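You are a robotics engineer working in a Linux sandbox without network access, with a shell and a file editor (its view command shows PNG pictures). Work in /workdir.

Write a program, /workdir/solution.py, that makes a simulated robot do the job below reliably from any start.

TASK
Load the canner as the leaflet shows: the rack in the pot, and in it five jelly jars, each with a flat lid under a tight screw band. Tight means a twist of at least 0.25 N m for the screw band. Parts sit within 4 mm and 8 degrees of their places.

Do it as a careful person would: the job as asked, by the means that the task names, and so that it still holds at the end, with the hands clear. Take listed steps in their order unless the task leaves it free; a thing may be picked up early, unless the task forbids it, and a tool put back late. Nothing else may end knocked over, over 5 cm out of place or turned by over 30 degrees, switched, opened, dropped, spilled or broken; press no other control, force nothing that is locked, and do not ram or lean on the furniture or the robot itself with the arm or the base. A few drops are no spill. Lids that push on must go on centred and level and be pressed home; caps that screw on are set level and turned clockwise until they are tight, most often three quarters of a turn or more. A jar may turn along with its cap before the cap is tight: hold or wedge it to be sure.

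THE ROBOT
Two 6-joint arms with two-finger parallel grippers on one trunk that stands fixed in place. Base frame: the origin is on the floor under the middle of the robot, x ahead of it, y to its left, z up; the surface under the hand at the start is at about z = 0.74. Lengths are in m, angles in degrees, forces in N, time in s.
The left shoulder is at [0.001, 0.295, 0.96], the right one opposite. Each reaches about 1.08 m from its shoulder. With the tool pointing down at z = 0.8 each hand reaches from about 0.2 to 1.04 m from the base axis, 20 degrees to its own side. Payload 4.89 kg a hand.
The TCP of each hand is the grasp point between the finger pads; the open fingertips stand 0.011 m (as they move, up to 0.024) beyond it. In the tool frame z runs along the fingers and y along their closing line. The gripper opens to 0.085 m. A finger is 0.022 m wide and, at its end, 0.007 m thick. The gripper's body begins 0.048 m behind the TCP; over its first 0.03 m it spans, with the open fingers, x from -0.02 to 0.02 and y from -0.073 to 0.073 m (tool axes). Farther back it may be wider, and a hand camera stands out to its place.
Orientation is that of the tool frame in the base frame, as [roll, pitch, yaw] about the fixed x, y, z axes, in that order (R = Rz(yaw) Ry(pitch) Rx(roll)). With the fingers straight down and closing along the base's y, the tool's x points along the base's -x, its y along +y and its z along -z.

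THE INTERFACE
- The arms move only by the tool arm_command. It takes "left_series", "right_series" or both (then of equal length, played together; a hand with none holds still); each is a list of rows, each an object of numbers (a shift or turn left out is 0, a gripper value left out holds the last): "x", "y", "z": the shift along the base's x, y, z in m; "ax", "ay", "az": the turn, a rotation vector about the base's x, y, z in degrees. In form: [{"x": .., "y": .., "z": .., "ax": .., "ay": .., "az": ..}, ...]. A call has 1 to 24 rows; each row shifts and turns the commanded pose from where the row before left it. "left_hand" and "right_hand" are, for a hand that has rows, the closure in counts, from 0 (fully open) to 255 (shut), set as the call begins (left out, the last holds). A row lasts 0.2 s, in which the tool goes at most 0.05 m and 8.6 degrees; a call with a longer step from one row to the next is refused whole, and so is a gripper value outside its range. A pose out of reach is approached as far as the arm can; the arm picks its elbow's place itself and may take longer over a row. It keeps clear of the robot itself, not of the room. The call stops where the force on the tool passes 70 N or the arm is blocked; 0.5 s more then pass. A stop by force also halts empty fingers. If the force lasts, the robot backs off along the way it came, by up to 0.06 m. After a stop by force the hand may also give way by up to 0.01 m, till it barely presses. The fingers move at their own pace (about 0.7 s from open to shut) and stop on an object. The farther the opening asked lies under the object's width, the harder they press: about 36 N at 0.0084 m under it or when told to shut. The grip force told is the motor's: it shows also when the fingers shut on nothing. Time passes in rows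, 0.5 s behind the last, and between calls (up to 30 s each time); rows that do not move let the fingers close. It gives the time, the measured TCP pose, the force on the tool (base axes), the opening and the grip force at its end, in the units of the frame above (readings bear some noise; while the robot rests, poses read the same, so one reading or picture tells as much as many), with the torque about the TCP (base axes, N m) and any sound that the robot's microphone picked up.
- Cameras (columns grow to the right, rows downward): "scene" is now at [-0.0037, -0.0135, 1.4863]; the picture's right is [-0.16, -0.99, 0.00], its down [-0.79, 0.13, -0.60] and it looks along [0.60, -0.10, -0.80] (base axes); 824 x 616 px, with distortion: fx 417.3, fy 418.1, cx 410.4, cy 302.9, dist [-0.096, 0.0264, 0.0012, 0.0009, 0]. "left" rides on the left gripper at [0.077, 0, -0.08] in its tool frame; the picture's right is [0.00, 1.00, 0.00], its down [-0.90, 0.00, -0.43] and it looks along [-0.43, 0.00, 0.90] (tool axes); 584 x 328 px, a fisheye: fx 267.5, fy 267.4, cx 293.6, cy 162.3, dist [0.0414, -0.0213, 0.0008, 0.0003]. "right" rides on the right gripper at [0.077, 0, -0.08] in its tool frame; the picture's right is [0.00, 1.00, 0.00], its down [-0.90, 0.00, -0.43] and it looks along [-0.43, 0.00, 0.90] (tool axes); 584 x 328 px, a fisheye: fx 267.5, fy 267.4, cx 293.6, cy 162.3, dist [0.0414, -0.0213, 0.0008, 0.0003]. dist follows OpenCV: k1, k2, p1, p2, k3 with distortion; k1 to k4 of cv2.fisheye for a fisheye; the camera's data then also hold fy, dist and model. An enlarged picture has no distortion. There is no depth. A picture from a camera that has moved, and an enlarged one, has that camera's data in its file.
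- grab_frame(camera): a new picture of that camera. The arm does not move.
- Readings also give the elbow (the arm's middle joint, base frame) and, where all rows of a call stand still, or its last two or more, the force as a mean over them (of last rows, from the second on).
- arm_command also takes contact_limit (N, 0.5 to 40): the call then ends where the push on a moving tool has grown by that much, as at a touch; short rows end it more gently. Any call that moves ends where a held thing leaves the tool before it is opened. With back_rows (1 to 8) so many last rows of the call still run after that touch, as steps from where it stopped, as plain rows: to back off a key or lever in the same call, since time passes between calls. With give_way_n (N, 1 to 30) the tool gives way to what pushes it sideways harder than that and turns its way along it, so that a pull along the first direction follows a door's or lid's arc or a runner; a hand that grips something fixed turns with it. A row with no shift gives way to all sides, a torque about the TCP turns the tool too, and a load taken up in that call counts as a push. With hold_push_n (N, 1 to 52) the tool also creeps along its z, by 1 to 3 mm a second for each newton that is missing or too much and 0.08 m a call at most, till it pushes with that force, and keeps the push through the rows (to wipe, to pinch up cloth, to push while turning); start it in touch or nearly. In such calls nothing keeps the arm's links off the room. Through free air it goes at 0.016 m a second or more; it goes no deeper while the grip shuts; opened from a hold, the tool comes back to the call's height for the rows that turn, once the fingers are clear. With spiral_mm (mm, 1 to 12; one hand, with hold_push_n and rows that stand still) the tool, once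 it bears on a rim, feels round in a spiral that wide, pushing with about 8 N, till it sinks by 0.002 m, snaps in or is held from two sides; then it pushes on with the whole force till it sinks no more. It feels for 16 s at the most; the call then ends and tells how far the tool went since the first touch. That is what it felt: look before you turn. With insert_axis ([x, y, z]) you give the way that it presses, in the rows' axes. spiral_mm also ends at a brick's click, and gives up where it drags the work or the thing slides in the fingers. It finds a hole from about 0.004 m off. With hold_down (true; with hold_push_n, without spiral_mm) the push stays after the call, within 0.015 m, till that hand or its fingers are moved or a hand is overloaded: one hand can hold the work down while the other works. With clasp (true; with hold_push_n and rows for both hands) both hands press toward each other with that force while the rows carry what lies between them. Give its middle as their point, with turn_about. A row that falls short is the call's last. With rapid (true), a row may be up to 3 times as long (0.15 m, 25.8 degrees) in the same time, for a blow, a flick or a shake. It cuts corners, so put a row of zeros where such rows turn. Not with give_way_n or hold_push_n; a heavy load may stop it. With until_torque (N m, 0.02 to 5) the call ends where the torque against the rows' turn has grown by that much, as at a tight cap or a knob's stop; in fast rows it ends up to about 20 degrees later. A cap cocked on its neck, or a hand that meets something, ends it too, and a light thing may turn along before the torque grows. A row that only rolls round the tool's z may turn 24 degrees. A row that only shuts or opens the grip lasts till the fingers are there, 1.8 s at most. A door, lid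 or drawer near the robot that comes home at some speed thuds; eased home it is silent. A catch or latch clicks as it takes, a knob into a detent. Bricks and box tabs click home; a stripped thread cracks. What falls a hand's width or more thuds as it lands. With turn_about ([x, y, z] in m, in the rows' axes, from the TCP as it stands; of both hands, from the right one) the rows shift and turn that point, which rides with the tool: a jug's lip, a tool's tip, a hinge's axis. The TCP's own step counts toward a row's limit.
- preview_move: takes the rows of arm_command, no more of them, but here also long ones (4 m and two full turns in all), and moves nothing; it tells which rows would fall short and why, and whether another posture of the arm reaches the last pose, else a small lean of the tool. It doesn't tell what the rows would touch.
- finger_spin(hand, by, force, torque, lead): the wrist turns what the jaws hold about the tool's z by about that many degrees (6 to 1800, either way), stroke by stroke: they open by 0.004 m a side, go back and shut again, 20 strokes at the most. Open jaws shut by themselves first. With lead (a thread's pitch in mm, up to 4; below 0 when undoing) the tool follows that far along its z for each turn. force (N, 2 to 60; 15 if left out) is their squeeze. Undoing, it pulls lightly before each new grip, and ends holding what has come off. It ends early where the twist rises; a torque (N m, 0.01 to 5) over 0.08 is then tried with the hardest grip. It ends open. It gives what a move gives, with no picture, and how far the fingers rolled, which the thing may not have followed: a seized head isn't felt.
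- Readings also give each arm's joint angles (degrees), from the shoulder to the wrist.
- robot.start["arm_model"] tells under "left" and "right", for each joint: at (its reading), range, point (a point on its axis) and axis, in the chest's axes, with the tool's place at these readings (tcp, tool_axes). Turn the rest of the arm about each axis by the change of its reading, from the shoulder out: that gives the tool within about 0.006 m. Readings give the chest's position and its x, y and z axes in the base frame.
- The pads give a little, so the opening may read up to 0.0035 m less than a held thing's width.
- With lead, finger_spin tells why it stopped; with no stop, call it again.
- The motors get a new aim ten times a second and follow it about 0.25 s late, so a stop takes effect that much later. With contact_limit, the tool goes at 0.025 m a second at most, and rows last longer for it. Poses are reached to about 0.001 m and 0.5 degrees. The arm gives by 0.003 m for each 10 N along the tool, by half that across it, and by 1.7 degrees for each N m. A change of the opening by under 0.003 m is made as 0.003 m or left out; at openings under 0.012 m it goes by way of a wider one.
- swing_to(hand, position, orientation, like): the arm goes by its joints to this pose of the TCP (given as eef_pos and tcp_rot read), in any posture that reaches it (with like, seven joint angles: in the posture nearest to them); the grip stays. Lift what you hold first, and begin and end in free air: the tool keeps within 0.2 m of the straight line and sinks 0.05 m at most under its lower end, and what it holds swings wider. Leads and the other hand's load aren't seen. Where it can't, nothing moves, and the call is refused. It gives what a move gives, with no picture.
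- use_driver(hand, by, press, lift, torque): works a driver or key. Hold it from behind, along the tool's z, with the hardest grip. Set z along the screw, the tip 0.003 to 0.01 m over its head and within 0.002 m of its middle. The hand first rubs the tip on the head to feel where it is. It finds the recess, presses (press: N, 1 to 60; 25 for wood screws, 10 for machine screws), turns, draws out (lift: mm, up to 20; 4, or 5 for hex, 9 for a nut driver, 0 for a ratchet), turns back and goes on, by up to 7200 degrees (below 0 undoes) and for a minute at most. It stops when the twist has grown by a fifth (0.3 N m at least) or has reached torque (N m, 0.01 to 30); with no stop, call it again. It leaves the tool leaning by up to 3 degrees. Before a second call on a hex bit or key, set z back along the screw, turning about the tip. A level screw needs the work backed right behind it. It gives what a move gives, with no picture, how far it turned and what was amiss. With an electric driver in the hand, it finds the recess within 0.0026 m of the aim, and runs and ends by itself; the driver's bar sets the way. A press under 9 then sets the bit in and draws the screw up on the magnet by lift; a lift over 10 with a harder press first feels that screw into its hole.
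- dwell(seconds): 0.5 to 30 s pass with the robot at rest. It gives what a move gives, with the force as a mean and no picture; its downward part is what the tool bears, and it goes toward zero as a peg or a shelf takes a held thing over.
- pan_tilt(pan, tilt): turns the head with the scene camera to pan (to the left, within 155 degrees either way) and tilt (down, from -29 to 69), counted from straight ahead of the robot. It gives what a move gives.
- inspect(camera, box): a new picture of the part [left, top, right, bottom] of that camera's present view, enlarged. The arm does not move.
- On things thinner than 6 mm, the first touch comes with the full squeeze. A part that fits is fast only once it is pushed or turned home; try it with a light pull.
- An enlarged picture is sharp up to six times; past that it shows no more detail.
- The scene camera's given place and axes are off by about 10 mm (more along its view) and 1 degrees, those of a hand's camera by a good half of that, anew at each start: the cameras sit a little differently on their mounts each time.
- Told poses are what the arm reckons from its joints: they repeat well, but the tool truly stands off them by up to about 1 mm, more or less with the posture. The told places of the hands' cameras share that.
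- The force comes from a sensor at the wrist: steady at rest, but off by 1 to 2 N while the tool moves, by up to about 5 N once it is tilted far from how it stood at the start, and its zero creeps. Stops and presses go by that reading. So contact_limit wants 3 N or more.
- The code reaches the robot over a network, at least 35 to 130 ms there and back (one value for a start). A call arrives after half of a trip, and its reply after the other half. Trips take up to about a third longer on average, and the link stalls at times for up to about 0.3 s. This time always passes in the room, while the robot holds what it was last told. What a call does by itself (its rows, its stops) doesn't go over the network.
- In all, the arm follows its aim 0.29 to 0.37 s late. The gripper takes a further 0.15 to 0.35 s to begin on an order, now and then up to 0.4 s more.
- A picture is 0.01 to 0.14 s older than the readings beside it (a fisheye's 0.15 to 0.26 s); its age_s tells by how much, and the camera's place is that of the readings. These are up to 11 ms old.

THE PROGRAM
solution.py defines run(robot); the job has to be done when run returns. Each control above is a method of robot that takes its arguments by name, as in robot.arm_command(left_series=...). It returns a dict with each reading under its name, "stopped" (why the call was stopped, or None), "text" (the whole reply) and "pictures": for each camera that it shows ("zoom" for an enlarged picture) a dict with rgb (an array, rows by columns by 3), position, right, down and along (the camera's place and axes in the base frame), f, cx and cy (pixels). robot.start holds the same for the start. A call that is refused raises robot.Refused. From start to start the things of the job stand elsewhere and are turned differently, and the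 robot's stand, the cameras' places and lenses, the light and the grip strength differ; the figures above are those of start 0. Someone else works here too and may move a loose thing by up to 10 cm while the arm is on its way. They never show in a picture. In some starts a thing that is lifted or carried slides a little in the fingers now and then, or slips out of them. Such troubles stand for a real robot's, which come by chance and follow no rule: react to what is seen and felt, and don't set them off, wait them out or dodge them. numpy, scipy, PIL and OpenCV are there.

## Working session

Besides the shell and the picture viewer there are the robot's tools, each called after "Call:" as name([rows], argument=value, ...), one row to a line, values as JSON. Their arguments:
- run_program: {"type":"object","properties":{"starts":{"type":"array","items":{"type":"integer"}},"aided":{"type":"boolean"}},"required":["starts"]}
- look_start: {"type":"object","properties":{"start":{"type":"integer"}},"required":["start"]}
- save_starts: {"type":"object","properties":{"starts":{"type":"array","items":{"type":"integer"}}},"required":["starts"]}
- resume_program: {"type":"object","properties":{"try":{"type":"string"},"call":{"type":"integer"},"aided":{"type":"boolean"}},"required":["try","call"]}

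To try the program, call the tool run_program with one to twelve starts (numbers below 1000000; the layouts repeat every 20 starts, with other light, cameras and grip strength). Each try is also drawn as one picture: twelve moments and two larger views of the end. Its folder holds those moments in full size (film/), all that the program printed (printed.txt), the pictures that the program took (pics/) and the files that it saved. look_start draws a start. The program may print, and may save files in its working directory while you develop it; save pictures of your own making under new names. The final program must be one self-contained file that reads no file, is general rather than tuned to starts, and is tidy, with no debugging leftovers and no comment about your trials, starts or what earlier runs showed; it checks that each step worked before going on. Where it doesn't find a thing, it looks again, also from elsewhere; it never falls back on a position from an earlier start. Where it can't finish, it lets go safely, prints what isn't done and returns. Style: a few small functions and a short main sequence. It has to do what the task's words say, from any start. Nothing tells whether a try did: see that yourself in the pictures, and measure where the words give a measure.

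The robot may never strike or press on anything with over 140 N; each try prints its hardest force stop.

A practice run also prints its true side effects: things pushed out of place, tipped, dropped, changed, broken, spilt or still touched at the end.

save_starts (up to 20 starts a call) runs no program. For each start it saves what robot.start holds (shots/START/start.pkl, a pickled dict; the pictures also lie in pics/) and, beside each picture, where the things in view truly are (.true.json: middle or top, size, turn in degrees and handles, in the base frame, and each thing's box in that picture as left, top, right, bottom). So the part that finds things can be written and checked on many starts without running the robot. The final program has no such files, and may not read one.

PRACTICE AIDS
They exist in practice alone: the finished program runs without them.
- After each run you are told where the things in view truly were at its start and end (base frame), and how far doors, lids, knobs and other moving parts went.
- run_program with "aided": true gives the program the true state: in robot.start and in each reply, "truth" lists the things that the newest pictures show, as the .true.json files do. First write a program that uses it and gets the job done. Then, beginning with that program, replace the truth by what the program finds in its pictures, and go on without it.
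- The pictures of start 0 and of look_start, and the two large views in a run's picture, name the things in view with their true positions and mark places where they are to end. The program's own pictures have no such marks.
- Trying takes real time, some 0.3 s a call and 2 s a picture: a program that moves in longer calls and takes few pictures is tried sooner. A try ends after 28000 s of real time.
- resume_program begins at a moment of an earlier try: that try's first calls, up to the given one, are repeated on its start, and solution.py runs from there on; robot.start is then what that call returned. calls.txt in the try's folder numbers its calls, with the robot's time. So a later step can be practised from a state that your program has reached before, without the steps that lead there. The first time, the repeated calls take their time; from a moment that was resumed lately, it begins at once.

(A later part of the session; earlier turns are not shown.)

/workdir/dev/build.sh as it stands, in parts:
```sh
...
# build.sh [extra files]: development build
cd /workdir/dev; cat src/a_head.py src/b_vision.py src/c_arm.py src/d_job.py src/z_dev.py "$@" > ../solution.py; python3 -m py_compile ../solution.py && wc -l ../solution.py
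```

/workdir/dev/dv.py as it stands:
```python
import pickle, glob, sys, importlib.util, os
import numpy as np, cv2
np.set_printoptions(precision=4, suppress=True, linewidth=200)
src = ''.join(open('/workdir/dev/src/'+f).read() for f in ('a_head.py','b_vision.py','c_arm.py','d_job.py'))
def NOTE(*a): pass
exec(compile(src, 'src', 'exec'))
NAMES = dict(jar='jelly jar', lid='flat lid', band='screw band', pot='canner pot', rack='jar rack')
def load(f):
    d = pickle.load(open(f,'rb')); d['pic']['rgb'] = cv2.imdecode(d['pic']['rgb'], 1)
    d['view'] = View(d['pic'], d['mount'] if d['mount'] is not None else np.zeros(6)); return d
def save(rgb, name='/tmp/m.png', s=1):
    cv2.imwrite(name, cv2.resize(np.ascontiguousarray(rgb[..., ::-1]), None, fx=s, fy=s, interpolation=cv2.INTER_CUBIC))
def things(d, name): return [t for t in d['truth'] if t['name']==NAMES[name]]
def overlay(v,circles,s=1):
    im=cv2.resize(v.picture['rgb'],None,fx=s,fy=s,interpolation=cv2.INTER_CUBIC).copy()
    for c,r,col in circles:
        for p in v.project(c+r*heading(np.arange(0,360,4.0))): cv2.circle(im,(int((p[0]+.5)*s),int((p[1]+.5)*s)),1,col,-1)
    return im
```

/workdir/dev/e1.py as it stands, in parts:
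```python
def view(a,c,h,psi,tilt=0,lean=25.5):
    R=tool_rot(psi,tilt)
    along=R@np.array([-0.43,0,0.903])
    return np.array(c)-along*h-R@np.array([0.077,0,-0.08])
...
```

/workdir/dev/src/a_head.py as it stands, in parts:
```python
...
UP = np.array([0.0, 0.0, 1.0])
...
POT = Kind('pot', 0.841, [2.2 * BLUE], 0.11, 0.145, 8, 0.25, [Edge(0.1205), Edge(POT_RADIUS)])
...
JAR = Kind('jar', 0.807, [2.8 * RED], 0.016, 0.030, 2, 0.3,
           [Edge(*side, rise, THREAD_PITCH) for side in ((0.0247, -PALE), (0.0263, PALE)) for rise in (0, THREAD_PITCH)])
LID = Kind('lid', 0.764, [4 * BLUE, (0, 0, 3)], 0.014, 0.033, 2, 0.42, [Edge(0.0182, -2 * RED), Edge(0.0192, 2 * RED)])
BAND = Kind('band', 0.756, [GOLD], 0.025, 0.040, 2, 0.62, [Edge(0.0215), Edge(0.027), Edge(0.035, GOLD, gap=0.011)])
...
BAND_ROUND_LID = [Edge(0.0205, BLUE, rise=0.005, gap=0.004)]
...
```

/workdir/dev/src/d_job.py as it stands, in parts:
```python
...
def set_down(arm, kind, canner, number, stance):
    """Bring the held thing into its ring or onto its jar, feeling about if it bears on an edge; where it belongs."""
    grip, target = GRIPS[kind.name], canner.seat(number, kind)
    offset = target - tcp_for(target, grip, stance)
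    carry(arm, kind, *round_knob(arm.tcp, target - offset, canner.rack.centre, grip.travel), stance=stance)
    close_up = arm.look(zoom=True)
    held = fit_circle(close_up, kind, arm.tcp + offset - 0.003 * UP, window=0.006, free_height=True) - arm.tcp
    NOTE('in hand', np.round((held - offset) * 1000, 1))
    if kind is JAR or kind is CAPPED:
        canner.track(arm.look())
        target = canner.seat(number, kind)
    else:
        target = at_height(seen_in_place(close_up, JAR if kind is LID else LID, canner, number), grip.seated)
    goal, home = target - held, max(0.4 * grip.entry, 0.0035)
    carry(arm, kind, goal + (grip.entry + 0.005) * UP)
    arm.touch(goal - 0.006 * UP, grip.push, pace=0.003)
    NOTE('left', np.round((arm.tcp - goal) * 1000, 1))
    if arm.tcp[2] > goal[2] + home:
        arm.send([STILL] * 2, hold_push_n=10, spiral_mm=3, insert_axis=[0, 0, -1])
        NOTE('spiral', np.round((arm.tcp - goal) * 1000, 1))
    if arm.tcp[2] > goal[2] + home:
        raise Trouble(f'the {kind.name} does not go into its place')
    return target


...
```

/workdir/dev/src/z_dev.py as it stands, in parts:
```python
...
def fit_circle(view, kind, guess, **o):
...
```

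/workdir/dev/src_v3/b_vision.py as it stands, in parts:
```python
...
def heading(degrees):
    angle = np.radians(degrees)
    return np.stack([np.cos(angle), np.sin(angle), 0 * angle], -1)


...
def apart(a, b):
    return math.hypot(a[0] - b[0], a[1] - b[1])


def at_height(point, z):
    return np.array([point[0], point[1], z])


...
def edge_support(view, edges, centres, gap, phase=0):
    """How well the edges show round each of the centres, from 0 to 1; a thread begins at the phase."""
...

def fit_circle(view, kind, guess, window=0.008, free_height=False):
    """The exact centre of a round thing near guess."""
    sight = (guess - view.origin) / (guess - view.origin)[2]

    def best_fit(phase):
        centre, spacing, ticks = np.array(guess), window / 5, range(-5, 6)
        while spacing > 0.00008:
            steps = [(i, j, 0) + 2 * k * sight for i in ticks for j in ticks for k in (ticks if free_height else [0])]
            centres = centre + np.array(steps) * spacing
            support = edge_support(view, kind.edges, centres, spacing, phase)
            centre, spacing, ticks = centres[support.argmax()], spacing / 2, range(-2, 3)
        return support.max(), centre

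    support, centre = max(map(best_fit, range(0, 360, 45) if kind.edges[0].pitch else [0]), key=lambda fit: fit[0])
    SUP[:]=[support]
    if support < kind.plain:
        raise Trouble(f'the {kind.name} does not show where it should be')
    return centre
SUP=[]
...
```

```bash
cd /workdir/dev; cp -r src src_v4; cat > b3.py <<'E'
"""collect circle-fit cases from the logs"""
from dv import *
import re
RISE = dict(jar=JAR.z - 0.779, lid=0.001, band=0.008, pot=0.0505)
cases=[]
for log in sorted(glob.glob('../runs/02[01234]*/log.txt')+glob.glob('../runs/01[89]*/log.txt')):
    run=os.path.dirname(log); cur=None
    for l in open(log):
        m=re.match(r'\s*(\d+) PIC (\w+) (\w+) (\S*)',l)
        if m: cur=(int(m[1]),m[3],m[4]); continue
        m=re.match(r'\s+fit (jar|lid|band|capped jar|pot) (\{.*\})?\s*\[([^]]*)\] sup ([\d.]+)',l)
        if m and cur:
            f='%s/v%04d.pkl'%(run,cur[0])
            if not os.path.exists(f): continue
            d=pickle.load(open(f,'rb'))
            if not d['truth']: continue
            name='band' if m[1]=='capped jar' else m[1]; c=np.array(m[3].split(),float)
            T=things(d,name)
            t=min(T,key=lambda t:np.linalg.norm(np.array(t['centre'])+RISE[name]*UP-c)) if T else None
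            tc=None if t is None else np.array(t['centre'])+RISE[name]*UP
            free='free' in (m[2] or '')
            if tc is None or np.linalg.norm(tc-c)>0.02: tc=None
            cases.append(dict(f=f,kind=name,free=free,c=c,true=tc,tilt=t and t['tilt'],sup=float(m[4]),stack=cur[2]))
pickle.dump(cases,open('cases.pkl','wb'))
from collections import Counter
print(Counter((c['kind'],c['free'],c['stack'].split('/')[-1],c['true'] is not None) for c in cases))
E
python3 b3.py
```

```text
Counter({('lid', False, 'look_from', True): 126, ('lid', False, 'settle', True): 122, ('pot', False, 'look_from', True): 89, ('pot', False, 'set_down', True): 84, ('jar', False, 'approach', True): 76, ('jar', True, 'set_down', True): 60, ('lid', True, 'set_down', True): 60, ('jar', False, 'set_down', True): 60, ('band', True, 'set_down', True): 57, ('lid', False, 'approach', True): 55, ('lid', False, 'set_down', True): 50, ('jar', False, 'settle', True): 45, ('band', False, 'approach', True): 40, ('lid', False, 'resettle', True): 26, ('band', True, 'set_down', False): 17, ('jar', False, 'place', True): 15, ('band', False, 'approach', False): 13, ('lid', False, 'place', True): 6, ('lid', False, 'tighten', True): 2, ('band', False, 'place', False): 1})
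```

```bash
cd /workdir/dev; cat > b4.py <<'E'
from dv import *
import time
from collections import defaultdict
def old(view,kind,guess,window,free_height):
    k=kind._replace(plain=0); c=fit_circle(view,k,guess,window,free_height); return SUP[0],c
def beam(view, kind, guess, window, free_height, N=30):
    sight = (guess - view.origin) / (guess - view.origin)[2]
    def steps(reach):
        ticks = range(-reach, reach + 1)
        return np.array([(i, j, 0) + 2 * k * sight for i in ticks for j in ticks for k in (ticks if free_height else [0])])
    def best_fit(phase):
        best, spacing, reach = guess[None], window / 5, 5
        while spacing > 0.00008:
            centres = np.unique((best[:, None] + steps(reach) * spacing).reshape(-1, 3).round(6), axis=0)
            support = edge_support(view, kind.edges, centres, spacing, phase)
            best, spacing, reach = centres[np.argsort(-support)[:N]], spacing / 2, 1
        return support.max(), best[0]
    return max(map(best_fit, range(0, 360, 45) if kind.edges[0].pitch else [0]), key=lambda fit: fit[0])
K=dict(jar=JAR,lid=LID,band=BAND,pot=POT)
cases=pickle.load(open('cases.pkl','rb')); rng=np.random.default_rng(0)
res=defaultdict(list)
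for c in cases:
    if c['kind'] not in sys.argv[1].split(','): continue
    t=c['true'] if c['true'] is not None else (c['c'] if c['sup']>0.8 else None)
    if t is None or (c['tilt'] or 0)>5: continue
    v=load(c['f'])['view']; st=c['stack'].split('/')[-1]
    for rep in range(int(sys.argv[2])):
        a=rng.uniform(0,360); g=t+heading(a)*rng.uniform(0,0.006)
        if c['free']: g=g+UP*rng.uniform(-0.004,0.002)
        else: g[2]=c['c'][2]
        for nm,fn in (('old',old),('beam',beam)):
            t0=time.time(); s,r=fn(v,K[c['kind']],g,0.006 if c['free'] else 0.008,c['free'])
            res[(c['kind'],c['free'],st,nm)].append((apart(r,t)*1000,(r[2]-t[2])*1000 if c['free'] else 0,s,time.time()-t0))
            if apart(r,t)>0.0035 and nm=='beam': print('BAD',c['f'],st,(r-t)*1000,s)
for k,r in sorted(res.items()):
    r=np.array(r); ok=r[:,0]<3.5
    print(k,len(r),'bad',(~ok).sum(),'xy mean %.2f max %.2f'%(r[ok,0].mean(),r[ok,0].max()),'z %.2f sd %.2f'%(r[ok,1].mean(),r[ok,1].std()),'sup min %.2f'%r[ok,2].min(),'badsup',np.round(r[~ok,2].max(),2) if (~ok).any() else '','t %.2f'%r[:,3].mean())
E
time python3 b4.py band 6
```

```text
BAD ../runs/018_start17/v0335.pkl set_down [-7.462  2.918  3.473] 0.7189501
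BAD ../runs/021_start17/v0215.pkl set_down [-12.76    2.95    5.816] 0.67453474
BAD ../runs/024_start17/v0291.pkl set_down [-4.84  11.189  6.127] 0.6367546
('band', False, 'approach', 'beam') 306 bad 0 xy mean 0.68 max 1.92 z 0.00 sd 0.00 sup min 0.71 badsup  t 0.02
('band', False, 'approach', 'old') 306 bad 15 xy mean 0.67 max 1.92 z 0.00 sd 0.00 sup min 0.71 badsup 0.71 t 0.01
('band', True, 'set_down', 'beam') 438 bad 3 xy mean 0.86 max 2.73 z 0.04 sd 0.48 sup min 0.77 badsup 0.72 t 0.07
('band', True, 'set_down', 'old') 438 bad 3 xy mean 0.86 max 2.71 z 0.04 sd 0.48 sup min 0.80 badsup 0.77 t 0.04
real	0m55.914s
user	0m54.033s
sys	0m1.986s
```

```bash
cd /workdir/dev; time python3 b4.py lid,jar,pot 1
```

```text
BAD ../runs/018_start17/v0016.pkl look_from [-3.001  2.079  0.5  ] 0.07128762
BAD ../runs/018_start3/v0016.pkl look_from [-4.828 -4.178  0.5  ] 0.42013776
BAD ../runs/021_start17/v0017.pkl look_from [-5.356  4.023  0.5  ] 0.06830607
BAD ../runs/021_start3/v0017.pkl look_from [-4.328 -4.251  0.5  ] 0.40318233
BAD ../runs/024_start1/v0017.pkl look_from [-2.082  7.552  0.5  ] 0.264187
BAD ../runs/024_start10/v0017.pkl look_from [2.124 9.295 0.5  ] 0.18649939
BAD ../runs/024_start15/v0017.pkl look_from [3.504 3.802 0.5  ] 0.25783148
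BAD ../runs/024_start17/v0017.pkl look_from [ 4.062 -0.602  0.5  ] 0.077348195
BAD ../runs/024_start5/v0017.pkl look_from [-2.882  6.13   0.5  ] 0.16068299
BAD ../runs/024_start7/v0017.pkl look_from [2.066 8.616 0.5  ] 0.13371739
BAD ../runs/024_start7/v0105.pkl set_down [-0.505  3.604  0.5  ] 0.50899076
('jar', False, 'approach', 'beam') 76 bad 0 xy mean 1.02 max 2.49 z 0.00 sd 0.00 sup min 0.32 badsup  t 0.16
('jar', False, 'approach', 'old') 76 bad 0 xy mean 1.02 max 2.42 z 0.00 sd 0.00 sup min 0.32 badsup  t 0.06
('jar', False, 'place', 'beam') 15 bad 0 xy mean 0.91 max 1.71 z 0.00 sd 0.00 sup min 0.53 badsup  t 0.15
('jar', False, 'place', 'old') 15 bad 0 xy mean 0.91 max 1.71 z 0.00 sd 0.00 sup min 0.53 badsup  t 0.06
('jar', False, 'set_down', 'beam') 60 bad 0 xy mean 0.97 max 2.77 z 0.00 sd 0.00 sup min 0.54 badsup  t 0.16
('jar', False, 'set_down', 'old') 60 bad 0 xy mean 0.97 max 2.77 z 0.00 sd 0.00 sup min 0.54 badsup  t 0.06
('jar', False, 'settle', 'beam') 45 bad 0 xy mean 0.98 max 2.74 z 0.00 sd 0.00 sup min 0.54 badsup  t 0.16
('jar', False, 'settle', 'old') 45 bad 0 xy mean 0.98 max 2.74 z 0.00 sd 0.00 sup min 0.54 badsup  t 0.06
('jar', True, 'set_down', 'beam') 60 bad 0 xy mean 0.96 max 1.98 z 0.02 sd 0.44 sup min 0.63 badsup  t 0.69
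('jar', True, 'set_down', 'old') 60 bad 0 xy mean 0.96 max 1.98 z 0.01 sd 0.43 sup min 0.63 badsup  t 0.42
('lid', False, 'approach', 'beam') 55 bad 0 xy mean 1.19 max 2.07 z 0.00 sd 0.00 sup min 0.31 badsup  t 0.01
('lid', False, 'approach', 'old') 55 bad 0 xy mean 1.19 max 2.07 z 0.00 sd 0.00 sup min 0.31 badsup  t 0.00
('lid', False, 'look_from', 'beam') 126 bad 0 xy mean 0.96 max 2.20 z 0.00 sd 0.00 sup min 0.49 badsup  t 0.01
('lid', False, 'look_from', 'old') 126 bad 2 xy mean 0.95 max 2.20 z 0.00 sd 0.00 sup min 0.83 badsup 0.25 t 0.00
('lid', False, 'place', 'beam') 6 bad 0 xy mean 0.84 max 0.98 z 0.00 sd 0.00 sup min 0.99 badsup  t 0.01
('lid', False, 'place', 'old') 6 bad 0 xy mean 0.84 max 0.98 z 0.00 sd 0.00 sup min 0.99 badsup  t 0.00
('lid', False, 'resettle', 'beam') 26 bad 0 xy mean 0.91 max 1.99 z 0.00 sd 0.00 sup min 0.91 badsup  t 0.01
('lid', False, 'resettle', 'old') 26 bad 0 xy mean 0.91 max 1.99 z 0.00 sd 0.00 sup min 0.91 badsup  t 0.00
('lid', False, 'set_down', 'beam') 50 bad 0 xy mean 1.11 max 2.48 z 0.00 sd 0.00 sup min 0.53 badsup  t 0.01
('lid', False, 'set_down', 'old') 50 bad 4 xy mean 1.06 max 2.48 z 0.00 sd 0.00 sup min 0.53 badsup 0.2 t 0.00
('lid', False, 'settle', 'beam') 122 bad 0 xy mean 1.05 max 2.42 z 0.00 sd 0.00 sup min 0.62 badsup  t 0.01
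('lid', False, 'settle', 'old') 122 bad 0 xy mean 1.05 max 2.42 z 0.00 sd 0.00 sup min 0.62 badsup  t 0.00
('lid', False, 'tighten', 'beam') 2 bad 0 xy mean 1.12 max 1.40 z 0.00 sd 0.00 sup min 0.96 badsup  t 0.01
('lid', False, 'tighten', 'old') 2 bad 0 xy mean 1.10 max 1.37 z 0.00 sd 0.00 sup min 0.96 badsup  t 0.01
('lid', True, 'set_down', 'beam') 60 bad 0 xy mean 1.06 max 2.45 z 0.01 sd 0.53 sup min 0.48 badsup  t 0.04
('lid', True, 'set_down', 'old') 60 bad 0 xy mean 1.02 max 2.19 z -0.02 sd 0.43 sup min 0.96 badsup  t 0.03
('pot', False, 'look_from', 'beam') 89 bad 10 xy mean 1.10 max 2.38 z 0.00 sd 0.00 sup min 0.20 badsup 0.42 t 0.01
('pot', False, 'look_from', 'old') 89 bad 9 xy mean 1.09 max 2.38 z 0.00 sd 0.00 sup min 0.07 badsup 0.42 t 0.01
('pot', False, 'set_down', 'beam') 84 bad 1 xy mean 1.94 max 3.49 z 0.00 sd 0.00 sup min 0.33 badsup 0.51 t 0.01
('pot', False, 'set_down', 'old') 84 bad 1 xy mean 1.94 max 3.49 z 0.00 sd 0.00 sup min 0.33 badsup 0.51 t 0.01
real	2m10.609s
user	2m6.354s
sys	0m3.935s
```

```bash
cd /workdir/dev; sed -i 's/spacing \/ 2, 1$/spacing \/ 2, 2/; s/N=30/N=int(sys.argv[3])/; s/for nm,fn in ((.old.,old),(.beam.,beam))/for nm,fn in (("beam",beam),)/' b4.py; (python3 b4.py band,lid 5 10 > /tmp/o1 &  python3 b4.py band,lid 5 25 > /tmp/o2; wait); cat /tmp/o1 /tmp/o2
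```

```text
BAD ../runs/024_start10/v0287.pkl set_down [-6.892 -8.262  0.   ] 0.18987429441722997
BAD ../runs/024_start15/v0278.pkl set_down [-3.292  6.009  3.807] 0.74818593
('band', False, 'approach', 'beam') 255 bad 0 xy mean 0.68 max 1.91 z 0.00 sd 0.00 sup min 0.71 badsup  t 0.01
('band', True, 'set_down', 'beam') 365 bad 1 xy mean 0.87 max 2.68 z 0.06 sd 0.49 sup min 0.80 badsup 0.75 t 0.08
('lid', False, 'approach', 'beam') 275 bad 0 xy mean 1.19 max 2.11 z 0.00 sd 0.00 sup min 0.31 badsup  t 0.01
('lid', False, 'look_from', 'beam') 630 bad 0 xy mean 0.96 max 2.26 z 0.00 sd 0.00 sup min 0.49 badsup  t 0.01
('lid', False, 'place', 'beam') 30 bad 0 xy mean 0.86 max 1.05 z 0.00 sd 0.00 sup min 0.99 badsup  t 0.01
('lid', False, 'resettle', 'beam') 130 bad 0 xy mean 0.91 max 2.01 z 0.00 sd 0.00 sup min 0.91 badsup  t 0.01
('lid', False, 'set_down', 'beam') 250 bad 1 xy mean 1.11 max 2.56 z 0.00 sd 0.00 sup min 0.53 badsup 0.19 t 0.01
('lid', False, 'settle', 'beam') 610 bad 0 xy mean 1.05 max 2.45 z 0.00 sd 0.00 sup min 0.62 badsup  t 0.01
('lid', False, 'tighten', 'beam') 10 bad 0 xy mean 1.10 max 1.39 z 0.00 sd 0.00 sup min 0.96 badsup  t 0.01
('lid', True, 'set_down', 'beam') 300 bad 0 xy mean 1.01 max 2.55 z 0.00 sd 0.51 sup min 0.44 badsup  t 0.05
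BAD ../runs/024_start15/v0278.pkl set_down [-3.292  6.009  3.807] 0.74818593
('band', False, 'approach', 'beam') 255 bad 0 xy mean 0.68 max 1.91 z 0.00 sd 0.00 sup min 0.71 badsup  t 0.02
('band', True, 'set_down', 'beam') 365 bad 1 xy mean 0.87 max 2.68 z 0.06 sd 0.48 sup min 0.80 badsup 0.75 t 0.13
('lid', False, 'approach', 'beam') 275 bad 0 xy mean 1.19 max 2.11 z 0.00 sd 0.00 sup min 0.31 badsup  t 0.01
('lid', False, 'look_from', 'beam') 630 bad 0 xy mean 0.96 max 2.26 z 0.00 sd 0.00 sup min 0.49 badsup  t 0.01
('lid', False, 'place', 'beam') 30 bad 0 xy mean 0.86 max 1.05 z 0.00 sd 0.00 sup min 0.99 badsup  t 0.01
('lid', False, 'resettle', 'beam') 130 bad 0 xy mean 0.91 max 2.01 z 0.00 sd 0.00 sup min 0.91 badsup  t 0.01
('lid', False, 'set_down', 'beam') 250 bad 0 xy mean 1.11 max 2.56 z 0.00 sd 0.00 sup min 0.53 badsup  t 0.01
('lid', False, 'settle', 'beam') 610 bad 0 xy mean 1.05 max 2.45 z 0.00 sd 0.00 sup min 0.62 badsup  t 0.01
('lid', False, 'tighten', 'beam') 10 bad 0 xy mean 1.10 max 1.39 z 0.00 sd 0.00 sup min 0.96 badsup  t 0.01
('lid', True, 'set_down', 'beam') 300 bad 0 xy mean 1.01 max 2.17 z -0.00 sd 0.48 sup min 0.47 badsup  t 0.09
```

```bash
cd /workdir/dev; python3 - <<'E'
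s=open('b4.py').read()
a=s.index('def beam'); b=s.index('K=dict')
s=s[:a]+'''def beam(view, kind, guess, window, free_height, N=int(sys.argv[3]), R=int(sys.argv[4])):
    sight = (guess - view.origin) / (guess - view.origin)[2]
    def steps(reach):
        ticks = range(-reach, reach + 1)
        return np.array([(i, j, 0) + 2 * k * sight for i in ticks for j in ticks for k in (ticks[2:-2] if reach>2 and free_height else ticks if free_height else [0])])
    def best_fit(phase):
        best, spacing, reach = guess[None], window / R, R
        while spacing > 0.00008:
            centres = np.unique((best[:, None] + steps(reach) * spacing).reshape(-1, 3).round(6), axis=0)
            support = edge_support(view, kind.edges, centres, spacing, phase)
            best, spacing, reach = centres[np.argsort(-support)[:N]], spacing / 2, 2
        return support.max(), best[0]
    return max(map(best_fit, range(0, 360, 45) if kind.edges[0].pitch else [0]), key=lambda fit: fit[0])
'''+s[b:]
s=s.replace("if apart(r,t)>0.0035 and","if (apart(r,t)>0.0035 or (c['free'] and s<0.6)) and").replace("(r-t)*1000,s)","(r-t)*1000,s,(g-t)*1000)")
open('b4.py','w').write(s)
E
(python3 b4.py band,lid 5 8 8 > /tmp/o1 &  python3 b4.py band,lid 5 8 10 > /tmp/o2; wait); cat /tmp/o1 /tmp/o2
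```

```text
BAD ../runs/021_start17/v0168.pkl set_down [-0.696 -2.587  2.848] 0.46638065881811114 [ 0.8012 -5.9346 -3.5274]
BAD ../runs/021_start17/v0198.pkl set_down [ 2.015 -9.199  6.675] 0.20944821965732058 [-2.2456 -5.4972 -3.4504]
BAD ../runs/024_start1/v0250.pkl set_down [-7.361  3.216  3.826] 0.68126726 [-4.4917 -2.9261 -3.8615]
BAD ../runs/024_start10/v0151.pkl set_down [-12.525   3.043   8.119] 0.21725596467173852 [-5.3818 -1.9445 -3.5065]
BAD ../runs/024_start15/v0278.pkl set_down [-5.468 10.346 -3.993] 0.6918296 [-0.5003  5.6592 -3.9931]
BAD ../runs/024_start15/v0278.pkl set_down [-3.224  5.902  3.757] 0.7487152 [ 1.7875  5.6258 -2.2434]
BAD ../runs/024_start15/v0332.pkl set_down [ 4.714 -6.031  0.611] 0.74599266 [ 5.6412 -0.0815 -3.5143]
BAD ../runs/024_start17/v0191.pkl set_down [-1.585 -0.568  2.846] 0.48052331573418844 [-1.4404 -5.5278 -2.0294]
BAD ../runs/024_start17/v0242.pkl set_down [-3.631 -3.127  3.376] 0.71514016 [ 1.8016 -5.3944 -2.6239]
BAD ../runs/024_start7/v0172.pkl set_down [-2.127 -1.907  3.33 ] 0.3884039018454357 [ 1.3207 -3.9626 -3.0447]
('band', False, 'approach', 'beam') 255 bad 0 xy mean 0.68 max 1.99 z 0.00 sd 0.00 sup min 0.71 badsup  t 0.01
('band', True, 'set_down', 'beam') 365 bad 5 xy mean 0.86 max 3.14 z 0.05 sd 0.51 sup min 0.76 badsup 0.75 t 0.14
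('lid', False, 'approach', 'beam') 275 bad 0 xy mean 1.20 max 2.14 z 0.00 sd 0.00 sup min 0.31 badsup  t 0.01
('lid', False, 'look_from', 'beam') 630 bad 0 xy mean 0.96 max 2.25 z 0.00 sd 0.00 sup min 0.49 badsup  t 0.01
('lid', False, 'place', 'beam') 30 bad 0 xy mean 0.87 max 1.06 z 0.00 sd 0.00 sup min 0.99 badsup  t 0.01
('lid', False, 'resettle', 'beam') 130 bad 0 xy mean 0.91 max 1.95 z 0.00 sd 0.00 sup min 0.91 badsup  t 0.01
('lid', False, 'set_down', 'beam') 250 bad 0 xy mean 1.11 max 2.50 z 0.00 sd 0.00 sup min 0.53 badsup  t 0.01
('lid', False, 'settle', 'beam') 610 bad 0 xy mean 1.05 max 2.48 z 0.00 sd 0.00 sup min 0.62 badsup  t 0.01
('lid', False, 'tighten', 'beam') 10 bad 0 xy mean 1.10 max 1.38 z 0.00 sd 0.00 sup min 0.96 badsup  t 0.01
('lid', True, 'set_down', 'beam') 300 bad 2 xy mean 1.02 max 2.86 z 0.01 sd 0.54 sup min 0.39 badsup 0.22 t 0.09
BAD ../runs/021_start17/v0168.pkl set_down [ 0.002 -3.512  3.673] 0.411996422691549 [ 0.8012 -5.9346 -3.5274]
BAD ../runs/021_start17/v0198.pkl set_down [ 2.061 -9.117  6.45 ] 0.20796018967654473 [-2.2456 -5.4972 -3.4504]
BAD ../runs/024_start1/v0250.pkl set_down [-7.183  3.154  3.639] 0.68005055 [-4.4917 -2.9261 -3.8615]
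BAD ../runs/024_start10/v0151.pkl set_down [-12.324   3.019   7.894] 0.21266618637925924 [-5.3818 -1.9445 -3.5065]
BAD ../runs/024_start10/v0239.pkl set_down [-1.42  -2.711  3.573] 0.4498843726985128 [ 3.2492 -4.9485 -3.0269]
BAD ../runs/024_start15/v0278.pkl set_down [-5.45  10.309 -3.993] 0.6900251 [-0.5003  5.6592 -3.9931]
BAD ../runs/024_start15/v0278.pkl set_down [-3.012  5.344  3.457] 0.74697155 [ 1.7875  5.6258 -2.2434]
BAD ../runs/024_start15/v0332.pkl set_down [ 4.764 -6.002  0.686] 0.74350476 [ 5.6412 -0.0815 -3.5143]
BAD ../runs/024_start17/v0191.pkl set_down [-2.34  -1.813  4.571] 0.3913437172890496 [-1.4404 -5.5278 -2.0294]
BAD ../runs/024_start17/v0242.pkl set_down [-3.686 -3.163  3.376] 0.7146881 [ 1.8016 -5.3944 -2.6239]
BAD ../runs/024_start7/v0172.pkl set_down [-1.271 -0.891  2.609] 0.47924650913753164 [ 0.588  -4.2789 -1.5908]
BAD ../runs/024_start7/v0172.pkl set_down [-3.131 -3.743  5.055] 0.333683856171129 [ 1.3207 -3.9626 -3.0447]
BAD ../runs/024_start7/v0200.pkl set_down [-1.679  2.654  2.011] 0.5664670032558012 [-4.512  -1.3677 -3.389 ]
('band', False, 'approach', 'beam') 255 bad 0 xy mean 0.68 max 1.91 z 0.00 sd 0.00 sup min 0.71 badsup  t 0.02
('band', True, 'set_down', 'beam') 365 bad 5 xy mean 0.88 max 3.03 z 0.07 sd 0.51 sup min 0.76 badsup 0.75 t 0.22
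('lid', False, 'approach', 'beam') 275 bad 0 xy mean 1.19 max 2.11 z 0.00 sd 0.00 sup min 0.31 badsup  t 0.01
('lid', False, 'look_from', 'beam') 630 bad 0 xy mean 0.96 max 2.26 z 0.00 sd 0.00 sup min 0.49 badsup  t 0.01
('lid', False, 'place', 'beam') 30 bad 0 xy mean 0.86 max 1.05 z 0.00 sd 0.00 sup min 0.99 badsup  t 0.01
('lid', False, 'resettle', 'beam') 130 bad 0 xy mean 0.91 max 2.01 z 0.00 sd 0.00 sup min 0.91 badsup  t 0.01
('lid', False, 'set_down', 'beam') 250 bad 0 xy mean 1.11 max 2.56 z 0.00 sd 0.00 sup min 0.53 badsup  t 0.01
('lid', False, 'settle', 'beam') 610 bad 0 xy mean 1.05 max 2.45 z 0.00 sd 0.00 sup min 0.62 badsup  t 0.01
('lid', False, 'tighten', 'beam') 10 bad 0 xy mean 1.10 max 1.39 z 0.00 sd 0.00 sup min 0.96 badsup  t 0.01
('lid', True, 'set_down', 'beam') 300 bad 4 xy mean 1.02 max 3.14 z 0.02 sd 0.58 sup min 0.39 badsup 0.41 t 0.14
```

```bash
cd /workdir/dev; python3 - <<'E'
s=open('b4.py').read()
s=s.replace("(i, j, 0) + 2 * k * sight for i in ticks for j in ticks for k in (ticks[2:-2] if reach>2 and free_height else ticks if free_height else [0])","(i, j, 0) + k * sight for i in ticks for j in ticks for k in (ticks[::2] if free_height else [0])")
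s=s.replace("0.006 if c['free'] else 0.008","0.015 if c['kind']=='pot' else float(sys.argv[5])")
open('b4.py','w').write(s)
E
(python3 b4.py band,lid 5 8 8 0.009 > /tmp/o1 &  python3 b4.py jar,pot 1 8 8 0.009 > /tmp/o2; wait); cat /tmp/o1; grep -v v001[67] /tmp/o2
```

```text
('band', False, 'approach', 'beam') 255 bad 0 xy mean 0.68 max 1.92 z 0.00 sd 0.00 sup min 0.71 badsup  t 0.02
('band', True, 'set_down', 'beam') 365 bad 0 xy mean 0.86 max 2.64 z 0.04 sd 0.48 sup min 0.80 badsup  t 0.11
('lid', False, 'approach', 'beam') 275 bad 0 xy mean 1.19 max 2.15 z 0.00 sd 0.00 sup min 0.31 badsup  t 0.01
('lid', False, 'look_from', 'beam') 630 bad 0 xy mean 0.96 max 2.23 z 0.00 sd 0.00 sup min 0.49 badsup  t 0.01
('lid', False, 'place', 'beam') 30 bad 0 xy mean 0.87 max 1.06 z 0.00 sd 0.00 sup min 0.99 badsup  t 0.01
('lid', False, 'resettle', 'beam') 130 bad 0 xy mean 0.90 max 2.04 z 0.00 sd 0.00 sup min 0.91 badsup  t 0.01
('lid', False, 'set_down', 'beam') 250 bad 0 xy mean 1.12 max 2.55 z 0.00 sd 0.00 sup min 0.53 badsup  t 0.01
('lid', False, 'settle', 'beam') 610 bad 0 xy mean 1.05 max 2.50 z 0.00 sd 0.00 sup min 0.62 badsup  t 0.01
('lid', False, 'tighten', 'beam') 10 bad 0 xy mean 1.08 max 1.37 z 0.00 sd 0.00 sup min 0.96 badsup  t 0.01
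('lid', True, 'set_down', 'beam') 300 bad 0 xy mean 1.01 max 2.18 z -0.04 sd 0.44 sup min 0.96 badsup  t 0.07
BAD ../runs/024_start7/v0105.pkl set_down [-0.492  3.682  0.5  ] 0.50912386 [-3.0711  2.9781  0.5   ]
('jar', False, 'approach', 'beam') 76 bad 0 xy mean 1.02 max 2.39 z 0.00 sd 0.00 sup min 0.32 badsup  t 0.14
('jar', False, 'place', 'beam') 15 bad 0 xy mean 0.90 max 1.68 z 0.00 sd 0.00 sup min 0.53 badsup  t 0.14
('jar', False, 'set_down', 'beam') 60 bad 0 xy mean 0.97 max 2.74 z 0.00 sd 0.00 sup min 0.54 badsup  t 0.13
('jar', False, 'settle', 'beam') 45 bad 0 xy mean 0.97 max 2.65 z 0.00 sd 0.00 sup min 0.54 badsup  t 0.13
('jar', True, 'set_down', 'beam') 60 bad 0 xy mean 0.95 max 1.87 z 0.03 sd 0.44 sup min 0.63 badsup  t 1.06
('pot', False, 'look_from', 'beam') 89 bad 10 xy mean 1.10 max 2.40 z 0.00 sd 0.00 sup min 0.20 badsup 0.42 t 0.01
('pot', False, 'set_down', 'beam') 84 bad 1 xy mean 1.95 max 3.47 z 0.00 sd 0.00 sup min 0.33 badsup 0.51 t 0.02
```

```bash
cd /workdir/dev; python3 - <<'E'
import re
p='src/b_vision.py'; s=open(p).read()
a=s.index('def fit_circle'); b=s.index('    support, centre = max(map(best_fit')
s=s[:a]+'''def fit_circle(view, kind, guess, window=0.009, free_height=False):
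    """The exact centre of a round thing near guess, from ever finer grids round the best few matches."""
    sight = (guess - view.origin) / (guess - view.origin)[2]

    def best_fit(phase):
        best, spacing, ticks = guess[None], window / 8, range(-8, 9)
        while spacing > 0.00008:
            steps = [(i, j, 0) + k * sight for i in ticks for j in ticks for k in (ticks[::2] if free_height else [0])]
            centres = np.unique((best[:, None] + np.array(steps) * spacing).reshape(-1, 3).round(6), axis=0)
            support = edge_support(view, kind.edges, centres, spacing, phase)
            best, spacing, ticks = centres[np.argsort(-support)[:8]], spacing / 2, range(-2, 3)
        return support.max(), best[0]

'''+s[b:]
open(p,'w').write(s)
p='src/d_job.py'; s=open(p).read()
s=s.replace("arm.tcp + offset - 0.003 * UP, window=0.006, free_height=True)","arm.tcp + offset - 0.002 * UP, free_height=True)")
open(p,'w').write(s)
E
python3 - <<'E'
import pickle,numpy as np
C=pickle.load(open('/workdir/dev/cases.pkl','rb'))
from collections import defaultdict
G=defaultdict(list)
for c in C: G[(c['kind'],c['free'],c['stack'].split('/')[-1])].append((c['sup'],c['f'][8:-4]))
for k,v in sorted(G.items()): print(k,sorted(v)[:7])
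E
grep -h "FAILS" ../runs/024*/log.txt
```

```text
('band', False, 'approach') [(0.56, '018_start17/v0227'), (0.56, '018_start17/v0255'), (0.57, '018_start17/v0327'), (0.58, '018_start17/v0299'), (0.68, '024_start10/v0331'), (0.7, '021_start14/v0290'), (0.7, '024_start17/v0268')]
('band', False, 'place') [(0.72, '018_start17/v0274')]
('band', True, 'set_down') [(0.59, '018_start17/v0280'), (0.68, '024_start10/v0337'), (0.77, '024_start17/v0274'), (0.8, '024_start1/v0515'), (0.81, '024_start17/v0384'), (0.82, '024_start1/v0447'), (0.83, '024_start5/v0522')]
('jar', False, 'approach') [(0.32, '018_start3/v0076'), (0.33, '018_start3/v0059'), (0.37, '018_start3/v0092'), (0.41, '018_start3/v0043'), (0.42, '018_start14/v0045'), (0.43, '018_start14/v0095'), (0.44, '018_start14/v0111')]
('jar', False, 'place') [(0.53, '018_start3/v0057'), (0.56, '018_start14/v0077'), (0.62, '018_start14/v0059'), (0.62, '018_start14/v0093'), (0.63, '018_start14/v0109'), (0.63, '018_start17/v0085'), (0.64, '018_start14/v0125')]
('jar', False, 'set_down') [(0.54, '024_start15/v0189'), (0.55, '024_start15/v0201'), (0.57, '021_start3/v0209'), (0.57, '024_start15/v0259'), (0.59, '021_start14/v0153'), (0.59, '021_start14/v0179'), (0.59, '021_start3/v0225')]
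('jar', False, 'settle') [(0.54, '021_start3/v0074'), (0.57, '021_start14/v0078'), (0.6, '024_start10/v0087'), (0.61, '021_start14/v0094'), (0.61, '024_start15/v0095'), (0.62, '021_start14/v0060'), (0.62, '021_start17/v0076')]
('jar', True, 'set_down') [(0.63, '021_start14/v0120'), (0.66, '018_start14/v0119'), (0.68, '018_start3/v0068'), (0.68, '024_start1/v0108'), (0.68, '024_start5/v0054'), (0.69, '021_start14/v0104'), (0.69, '021_start3/v0102')]
('lid', False, 'approach') [(0.13, '018_start17/v0139'), (0.13, '018_start17/v0210'), (0.14, '018_start17/v0169'), (0.15, '018_start17/v0154'), (0.15, '018_start17/v0184'), (0.43, '018_start17/v0212'), (0.44, '018_start17/v0156')]
('lid', False, 'look_from') [(0.49, '024_start17/v0456'), (0.83, '021_start14/v0332'), (0.84, '021_start3/v0436'), (0.85, '021_start14/v0420'), (0.85, '021_start3/v0412'), (0.86, '021_start14/v0485'), (0.86, '024_start10/v0348')]
('lid', False, 'place') [(0.44, '018_start17/v0208'), (0.45, '018_start17/v0152'), (0.45, '018_start17/v0167'), (0.46, '018_start17/v0182'), (0.46, '018_start17/v0197'), (0.46, '018_start17/v0223')]
('lid', False, 'resettle') [(0.91, '024_start1/v0478'), (0.92, '024_start1/v0432'), (0.93, '024_start1/v0498'), (0.97, '024_start1/v0337'), (0.98, '024_start1/v0386'), (0.98, '024_start5/v0326'), (0.98, '024_start5/v0417')]
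('lid', False, 'set_down') [(0.19, '018_start17/v0335'), (0.2, '018_start17/v0307'), (0.42, '018_start17/v0263'), (0.42, '018_start17/v0280'), (0.44, '018_start17/v0235'), (0.53, '024_start1/v0233'), (0.53, '024_start5/v0259')]
('lid', False, 'settle') [(0.62, '024_start17/v0280'), (0.77, '024_start10/v0292'), (0.79, '024_start1/v0256'), (0.8, '024_start10/v0275'), (0.8, '024_start17/v0231'), (0.81, '021_start17/v0221'), (0.81, '024_start15/v0284')]
('lid', False, 'tighten') [(0.96, '023_start0/v0040'), (0.96, '023_start0/v0067')]
('lid', True, 'set_down') [(0.94, '018_start17/v0162'), (0.96, '024_start7/v0172'), (0.97, '018_start17/v0147'), (0.97, '018_start17/v0177'), (0.97, '021_start3/v0161'), (0.97, '021_start3/v0193'), (0.97, '021_start3/v0209')]
('pot', False, 'look_from') [(0.44, '024_start10/v0042'), (0.45, '024_start10/v0031'), (0.47, '018_start3/v0030'), (0.47, '021_start3/v0055'), (0.48, '021_start3/v0031'), (0.48, '023_start0/v0016'), (0.48, '024_start1/v0031')]
('pot', False, 'set_down') [(0.33, '023_start0/v0062'), (0.34, '024_start1/v0448'), (0.36, '024_start17/v0385'), (0.37, '024_start17/v0339'), (0.38, '024_start1/v0516'), (0.39, '024_start1/v0402'), (0.39, '024_start5/v0091')]
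     fit lid FAILS near [ 0.7354 -0.0992  0.834 ] sup 0.26
     fit lid FAILS near [ 0.7372 -0.1001  0.834 ] sup 0.26
     fit lid FAILS near [ 0.7371 -0.0999  0.834 ] sup 0.26
     fit lid FAILS near [ 0.7367 -0.0997  0.834 ] sup 0.25
```

```bash
cd /workdir/dev; cat > b5.py <<'E'
from dv import *
from collections import defaultdict
K=dict(jar=JAR,lid=LID,band=BAND,pot=POT)
G=defaultdict(list)
for c in pickle.load(open('cases.pkl','rb')):
    t=c['true'] if c['true'] is not None else (c['c'] if c['sup']>0.8 else None)
    if t is None or (c['free'] and c['kind']=='jar'): continue
    d=load(c['f']); g=t.copy()
    if d['mount'] is None or not d['mount'].any(): continue
    if not c['free']: g[2]=c['c'][2]
    r=fit_circle(d['view'],K[c['kind']]._replace(plain=0),g,free_height=c['free'])
    G[(c['kind'],c['free'],c['stack'].split('/')[-1])].append((round(float(SUP[0]),2),c['f'][8:-4].replace('start',''),d['p'][2]))
for k,v in sorted(G.items()): print(k,sorted(v)[:7])
E
python3 b5.py
```

```text
('band', False, 'approach') [(0.71, '018_17/v0327', 0.9248), (0.72, '018_17/v0299', 0.9246), (0.81, '021_14/v0220', 0.7989), (0.81, '021_14/v0268', 0.7993), (0.82, '021_14/v0290', 0.7991), (0.84, '024_10/v0281', 0.799), (0.84, '024_10/v0331', 0.799)]
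('band', True, 'set_down') [(0.8, '024_1/v0515', 0.9939), (0.81, '024_17/v0384', 0.9953), (0.82, '024_1/v0447', 0.9951), (0.84, '024_5/v0522', 0.9944), (0.85, '024_5/v0432', 0.9948), (0.86, '024_1/v0250', 0.9245), (0.86, '024_15/v0296', 0.9243)]
('jar', False, 'approach') [(0.32, '018_3/v0076', 0.9246), (0.33, '018_3/v0059', 0.9243), (0.36, '018_3/v0092', 0.9244), (0.41, '018_3/v0043', 0.9248), (0.42, '018_14/v0045', 0.9255), (0.43, '018_14/v0095', 0.925), (0.44, '018_14/v0111', 0.9251)]
('jar', False, 'place') [(0.53, '018_3/v0057', 0.925), (0.56, '018_14/v0077', 0.9256), (0.62, '018_14/v0059', 0.9251), (0.62, '018_14/v0093', 0.9253), (0.63, '018_14/v0109', 0.9252), (0.63, '018_17/v0085', 0.9247), (0.64, '018_14/v0125', 0.9248)]
('jar', False, 'set_down') [(0.54, '024_15/v0189', 0.924), (0.55, '024_15/v0201', 0.9244), (0.57, '021_3/v0209', 0.9238), (0.57, '024_15/v0259', 0.9248), (0.59, '021_14/v0179', 0.9245), (0.59, '021_17/v0183', 0.9242), (0.59, '021_3/v0225', 0.9248)]
('jar', False, 'settle') [(0.54, '021_3/v0074', 0.9251), (0.57, '021_14/v0078', 0.9254), (0.6, '024_10/v0087', 0.9249), (0.61, '021_14/v0094', 0.9253), (0.61, '024_15/v0095', 0.9252), (0.62, '021_14/v0060', 0.9248), (0.62, '021_17/v0076', 0.9254)]
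('lid', False, 'approach') [(0.31, '018_17/v0210', 0.9245), (0.32, '018_17/v0139', 0.9251), (0.33, '018_17/v0169', 0.9243), (0.34, '018_17/v0184', 0.9249), (0.36, '018_17/v0154', 0.9255), (0.95, '021_3/v0171', 0.8102), (0.96, '021_3/v0155', 0.8093)]
('lid', False, 'look_from') [(0.49, '024_17/v0456', 0.9264), (0.83, '021_14/v0332', 0.9244), (0.84, '021_3/v0436', 0.9253), (0.85, '021_14/v0420', 0.9247), (0.85, '021_3/v0412', 0.9242), (0.86, '021_14/v0485', 0.9246), (0.86, '024_10/v0348', 0.9242)]
('lid', False, 'place') [(0.99, '018_17/v0182', 0.9253), (1.0, '018_17/v0152', 0.9246), (1.0, '018_17/v0167', 0.9261), (1.0, '018_17/v0197', 0.9253), (1.0, '018_17/v0208', 0.9248), (1.0, '018_17/v0223', 0.9252)]
('lid', False, 'resettle') [(0.91, '024_1/v0478', 0.9251), (0.92, '024_1/v0432', 0.925), (0.92, '024_1/v0498', 0.9243), (0.97, '024_1/v0337', 0.9254), (0.98, '024_1/v0386', 0.925), (0.98, '024_5/v0326', 0.9245), (0.98, '024_5/v0372', 0.9254)]
('lid', False, 'set_down') [(0.53, '024_1/v0233', 0.9239), (0.53, '024_5/v0259', 0.9252), (0.54, '024_5/v0293', 0.9248), (0.54, '024_7/v0267', 0.9247), (0.55, '021_14/v0242', 0.9246), (0.55, '021_3/v0277', 0.9246), (0.55, '021_3/v0311', 0.9246)]
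('lid', False, 'settle') [(0.62, '024_17/v0280', 0.9244), (0.77, '024_10/v0292', 0.9247), (0.79, '024_1/v0256', 0.925), (0.8, '024_10/v0275', 0.9248), (0.8, '024_17/v0231', 0.9241), (0.81, '024_15/v0284', 0.9249), (0.82, '021_17/v0221', 0.9249)]
('lid', False, 'tighten') [(0.96, '023_0/v0040', 0.9248), (0.96, '023_0/v0067', 0.9249)]
('lid', True, 'set_down') [(0.96, '024_7/v0172', 0.9247), (0.97, '021_3/v0161', 0.924), (0.97, '021_3/v0193', 0.9253), (0.97, '021_3/v0209', 0.9238), (0.98, '021_3/v0177', 0.9237), (0.98, '021_3/v0225', 0.9248), (0.98, '024_15/v0189', 0.924)]
('pot', False, 'look_from') [(0.44, '024_10/v0042', 1.0006), (0.45, '024_10/v0031', 1.0002), (0.47, '018_3/v0030', 1.0002), (0.47, '021_3/v0055', 0.9994), (0.48, '021_3/v0031', 0.9994), (0.48, '023_0/v0016', 1.0), (0.48, '024_1/v0031', 0.9996)]
('pot', False, 'set_down') [(0.33, '023_0/v0062', 0.9947), (0.34, '024_1/v0448', 0.9951), (0.37, '024_17/v0339', 0.995), (0.37, '024_17/v0385', 0.9953), (0.38, '024_1/v0516', 0.9939), (0.39, '024_1/v0402', 0.9951), (0.39, '024_5/v0091', 0.9245)]
```

```bash
cd /workdir/dev; cat > b6.py <<'E'
from dv import *
from collections import defaultdict
G=defaultdict(list); rng=np.random.default_rng(1)
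for c in pickle.load(open('cases.pkl','rb')):
    st=c['stack'].split('/')[-1]
    if c['true'] is None: continue
    d=load(c['f'])
    if d['mount'] is None or not d['mount'].any(): continue
    v=d['view']
    if c['kind']=='pot' and st=='set_down':
        for dist in (0.015,0.025,0.05,0.08):
            g=at_height(c['true'],POT.z)+dist*heading(rng.uniform(0,360)); fit_circle(v,POT._replace(plain=0),g); G['pot moved',dist].append(SUP[0])
        fit_circle(v,POT._replace(plain=0),at_height(c['true'],POT.z)); G['pot true'].append(SUP[0])
    if c['kind']=='jar' and st=='settle':
        fit_circle(v,LID._replace(plain=0),at_height(c['true'],0.834)); G['lid on bare jar'].append(SUP[0])
    if c['kind']=='lid' and st in('settle','look_from','resettle'):
        banded=any(apart(t['centre'],c['true'])<0.01 for t in things(d,'band')) or st!='settle'
        G['banded',banded].append(edge_support(v,BAND_ROUND_LID,c['c'][None],0)[0])
        fit_circle(v,JAR._replace(plain=0),at_height(c['true'],0.821)); G['jar with lid',banded].append(SUP[0])
for k,v in G.items(): v=np.sort(v); print(k,len(v),np.round(v[:6],2),np.round(np.median(v),2),np.round(v[-6:],2))
E
python3 b6.py
```

```text
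('pot moved', 0.015) 84 [0.21 0.21 0.22 0.22 0.23 0.23] 0.34 [0.56 0.58 0.58 0.59 0.59 0.6 ]
('pot moved', 0.025) 84 [0.13 0.14 0.15 0.16 0.18 0.18] 0.27 [0.32 0.32 0.33 0.34 0.34 0.35]
('pot moved', 0.05) 84 [0.14 0.14 0.14 0.15 0.17 0.17] 0.24 [0.28 0.29 0.29 0.3  0.31 0.33]
('pot moved', 0.08) 84 [0.12 0.12 0.12 0.13 0.15 0.16] 0.22 [0.27 0.28 0.28 0.28 0.29 0.31]
pot true 84 [0.33 0.34 0.37 0.37 0.38 0.39] 0.53 [0.59 0.6  0.6  0.6  0.6  0.62]
lid on bare jar 45 [0.26 0.26 0.27 0.27 0.27 0.27] 0.29 [0.33 0.33 0.33 0.34 0.35 0.36]
('banded', False) 69 [0. 0. 0. 0. 0. 0.] 0.03 [0.93 0.95 0.95 0.95 0.96 0.96]
('jar with lid', False) 69 [0.26 0.26 0.27 0.27 0.28 0.29] 0.37 [0.42 0.42 0.42 0.43 0.43 0.44]
('banded', True) 205 [0.01 0.02 0.02 0.02 0.17 0.44] 0.92 [0.97 0.97 0.97 0.97 0.97 0.98]
('jar with lid', True) 205 [0.23 0.23 0.23 0.24 0.24 0.25] 0.3 [0.37 0.37 0.37 0.37 0.38 0.38]
```

```bash
cd /workdir/dev; cat > b7.py <<'E'
from dv import *
from collections import defaultdict
for run in sorted(glob.glob('../runs/*')):
    fs=sorted(glob.glob(run+'/v*.pkl'))
    if len(fs)<8: continue
    seen=defaultdict(list); out=[]
    for f in fs:
        d=pickle.load(open(f,'rb'))
        for t in d.get('truth') or []:
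            c=np.array(t['centre']); n=t['name']
            if c[2]>0.85 and n in NAMES.values(): continue
            if any(np.linalg.norm(c-o)<0.006 for o in seen[n]): continue
            seen[n].append(c)
            pot=seen['canner pot'][-1] if seen['canner pot'] else None
            if n in NAMES.values() and n!='canner pot' and pot is not None and apart(c,pot)<0.11: seen[n].pop(); continue
            lim={'jelly jar':5,'flat lid':5,'screw band':5}.get(n,1)
            if len(seen[n])>lim: out.append((os.path.basename(f)[1:5],n,c,'/'.join(d['stack'][-2:])))
    print(run[8:],len(fs),{k:len(v) for k,v in seen.items() if k in NAMES.values()},[o for o in out if o[1] in NAMES.values()][:4])
print(list(seen))
E
python3 b7.py
```

```text
013_start1 22 {'canner pot': 1, 'jar rack': 1, 'jelly jar': 5, 'flat lid': 5, 'screw band': 4} []
013_start14 22 {'canner pot': 1, 'jar rack': 1, 'jelly jar': 5, 'flat lid': 5, 'screw band': 4} []
013_start17 31 {'canner pot': 1, 'jar rack': 1, 'jelly jar': 5, 'flat lid': 5, 'screw band': 4} []
015_start0 19 {'canner pot': 1, 'jar rack': 0, 'jelly jar': 4, 'flat lid': 4, 'screw band': 3} []
016_start0 18 {'canner pot': 1, 'jar rack': 0, 'jelly jar': 4, 'flat lid': 4, 'screw band': 3} []
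017_start14 39 {'canner pot': 1, 'jar rack': 1, 'jelly jar': 5, 'flat lid': 5, 'screw band': 4} []
017_start17 19 {'canner pot': 1, 'jar rack': 1, 'jelly jar': 5, 'flat lid': 5, 'screw band': 4} []
017_start3 40 {'canner pot': 1, 'jar rack': 1, 'jelly jar': 5, 'flat lid': 5, 'screw band': 4} []
018_start14 49 {'canner pot': 1, 'jar rack': 1, 'jelly jar': 5, 'flat lid': 5, 'screw band': 4} []
018_start17 83 {'canner pot': 1, 'jar rack': 1, 'jelly jar': 5, 'flat lid': 5, 'screw band': 4} []
018_start3 48 {'canner pot': 1, 'jar rack': 1, 'jelly jar': 5, 'flat lid': 5, 'screw band': 4} []
019_start0 18 {'canner pot': 1, 'jar rack': 0, 'jelly jar': 4, 'flat lid': 4, 'screw band': 3} []
020_start0 32 {'canner pot': 1, 'jar rack': 0, 'jelly jar': 4, 'flat lid': 4, 'screw band': 3} []
021_start14 248 {'canner pot': 1, 'jar rack': 1, 'jelly jar': 5, 'flat lid': 5, 'screw band': 6} [('0287', 'screw band', array([ 0.388, -0.145,  0.748]), 'place/approach')]
021_start17 225 {'canner pot': 1, 'jar rack': 1, 'jelly jar': 5, 'flat lid': 5, 'screw band': 4} []
021_start3 110 {'canner pot': 1, 'jar rack': 1, 'jelly jar': 5, 'flat lid': 5, 'screw band': 4} []
022_start0 19 {'canner pot': 1, 'jar rack': 0, 'jelly jar': 4, 'flat lid': 4, 'screw band': 3} []
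023_start0 19 {'canner pot': 1, 'jar rack': 0, 'jelly jar': 4, 'flat lid': 4, 'screw band': 4} []
024_start1 149 {'canner pot': 1, 'jar rack': 1, 'jelly jar': 5, 'flat lid': 5, 'screw band': 4} []
024_start10 151 {'canner pot': 1, 'jar rack': 1, 'jelly jar': 5, 'flat lid': 5, 'screw band': 4} []
024_start15 166 {'canner pot': 1, 'jar rack': 1, 'jelly jar': 5, 'flat lid': 5, 'screw band': 4} []
024_start17 135 {'canner pot': 1, 'jar rack': 1, 'jelly jar': 5, 'flat lid': 5, 'screw band': 4} []
024_start5 146 {'canner pot': 1, 'jar rack': 1, 'jelly jar': 5, 'flat lid': 5, 'screw band': 4} []
024_start7 149 {'canner pot': 1, 'jar rack': 1, 'jelly jar': 5, 'flat lid': 5, 'screw band': 4} []
['canner pot', 'jar rack', 'jelly jar', 'flat lid', 'screw band']
```

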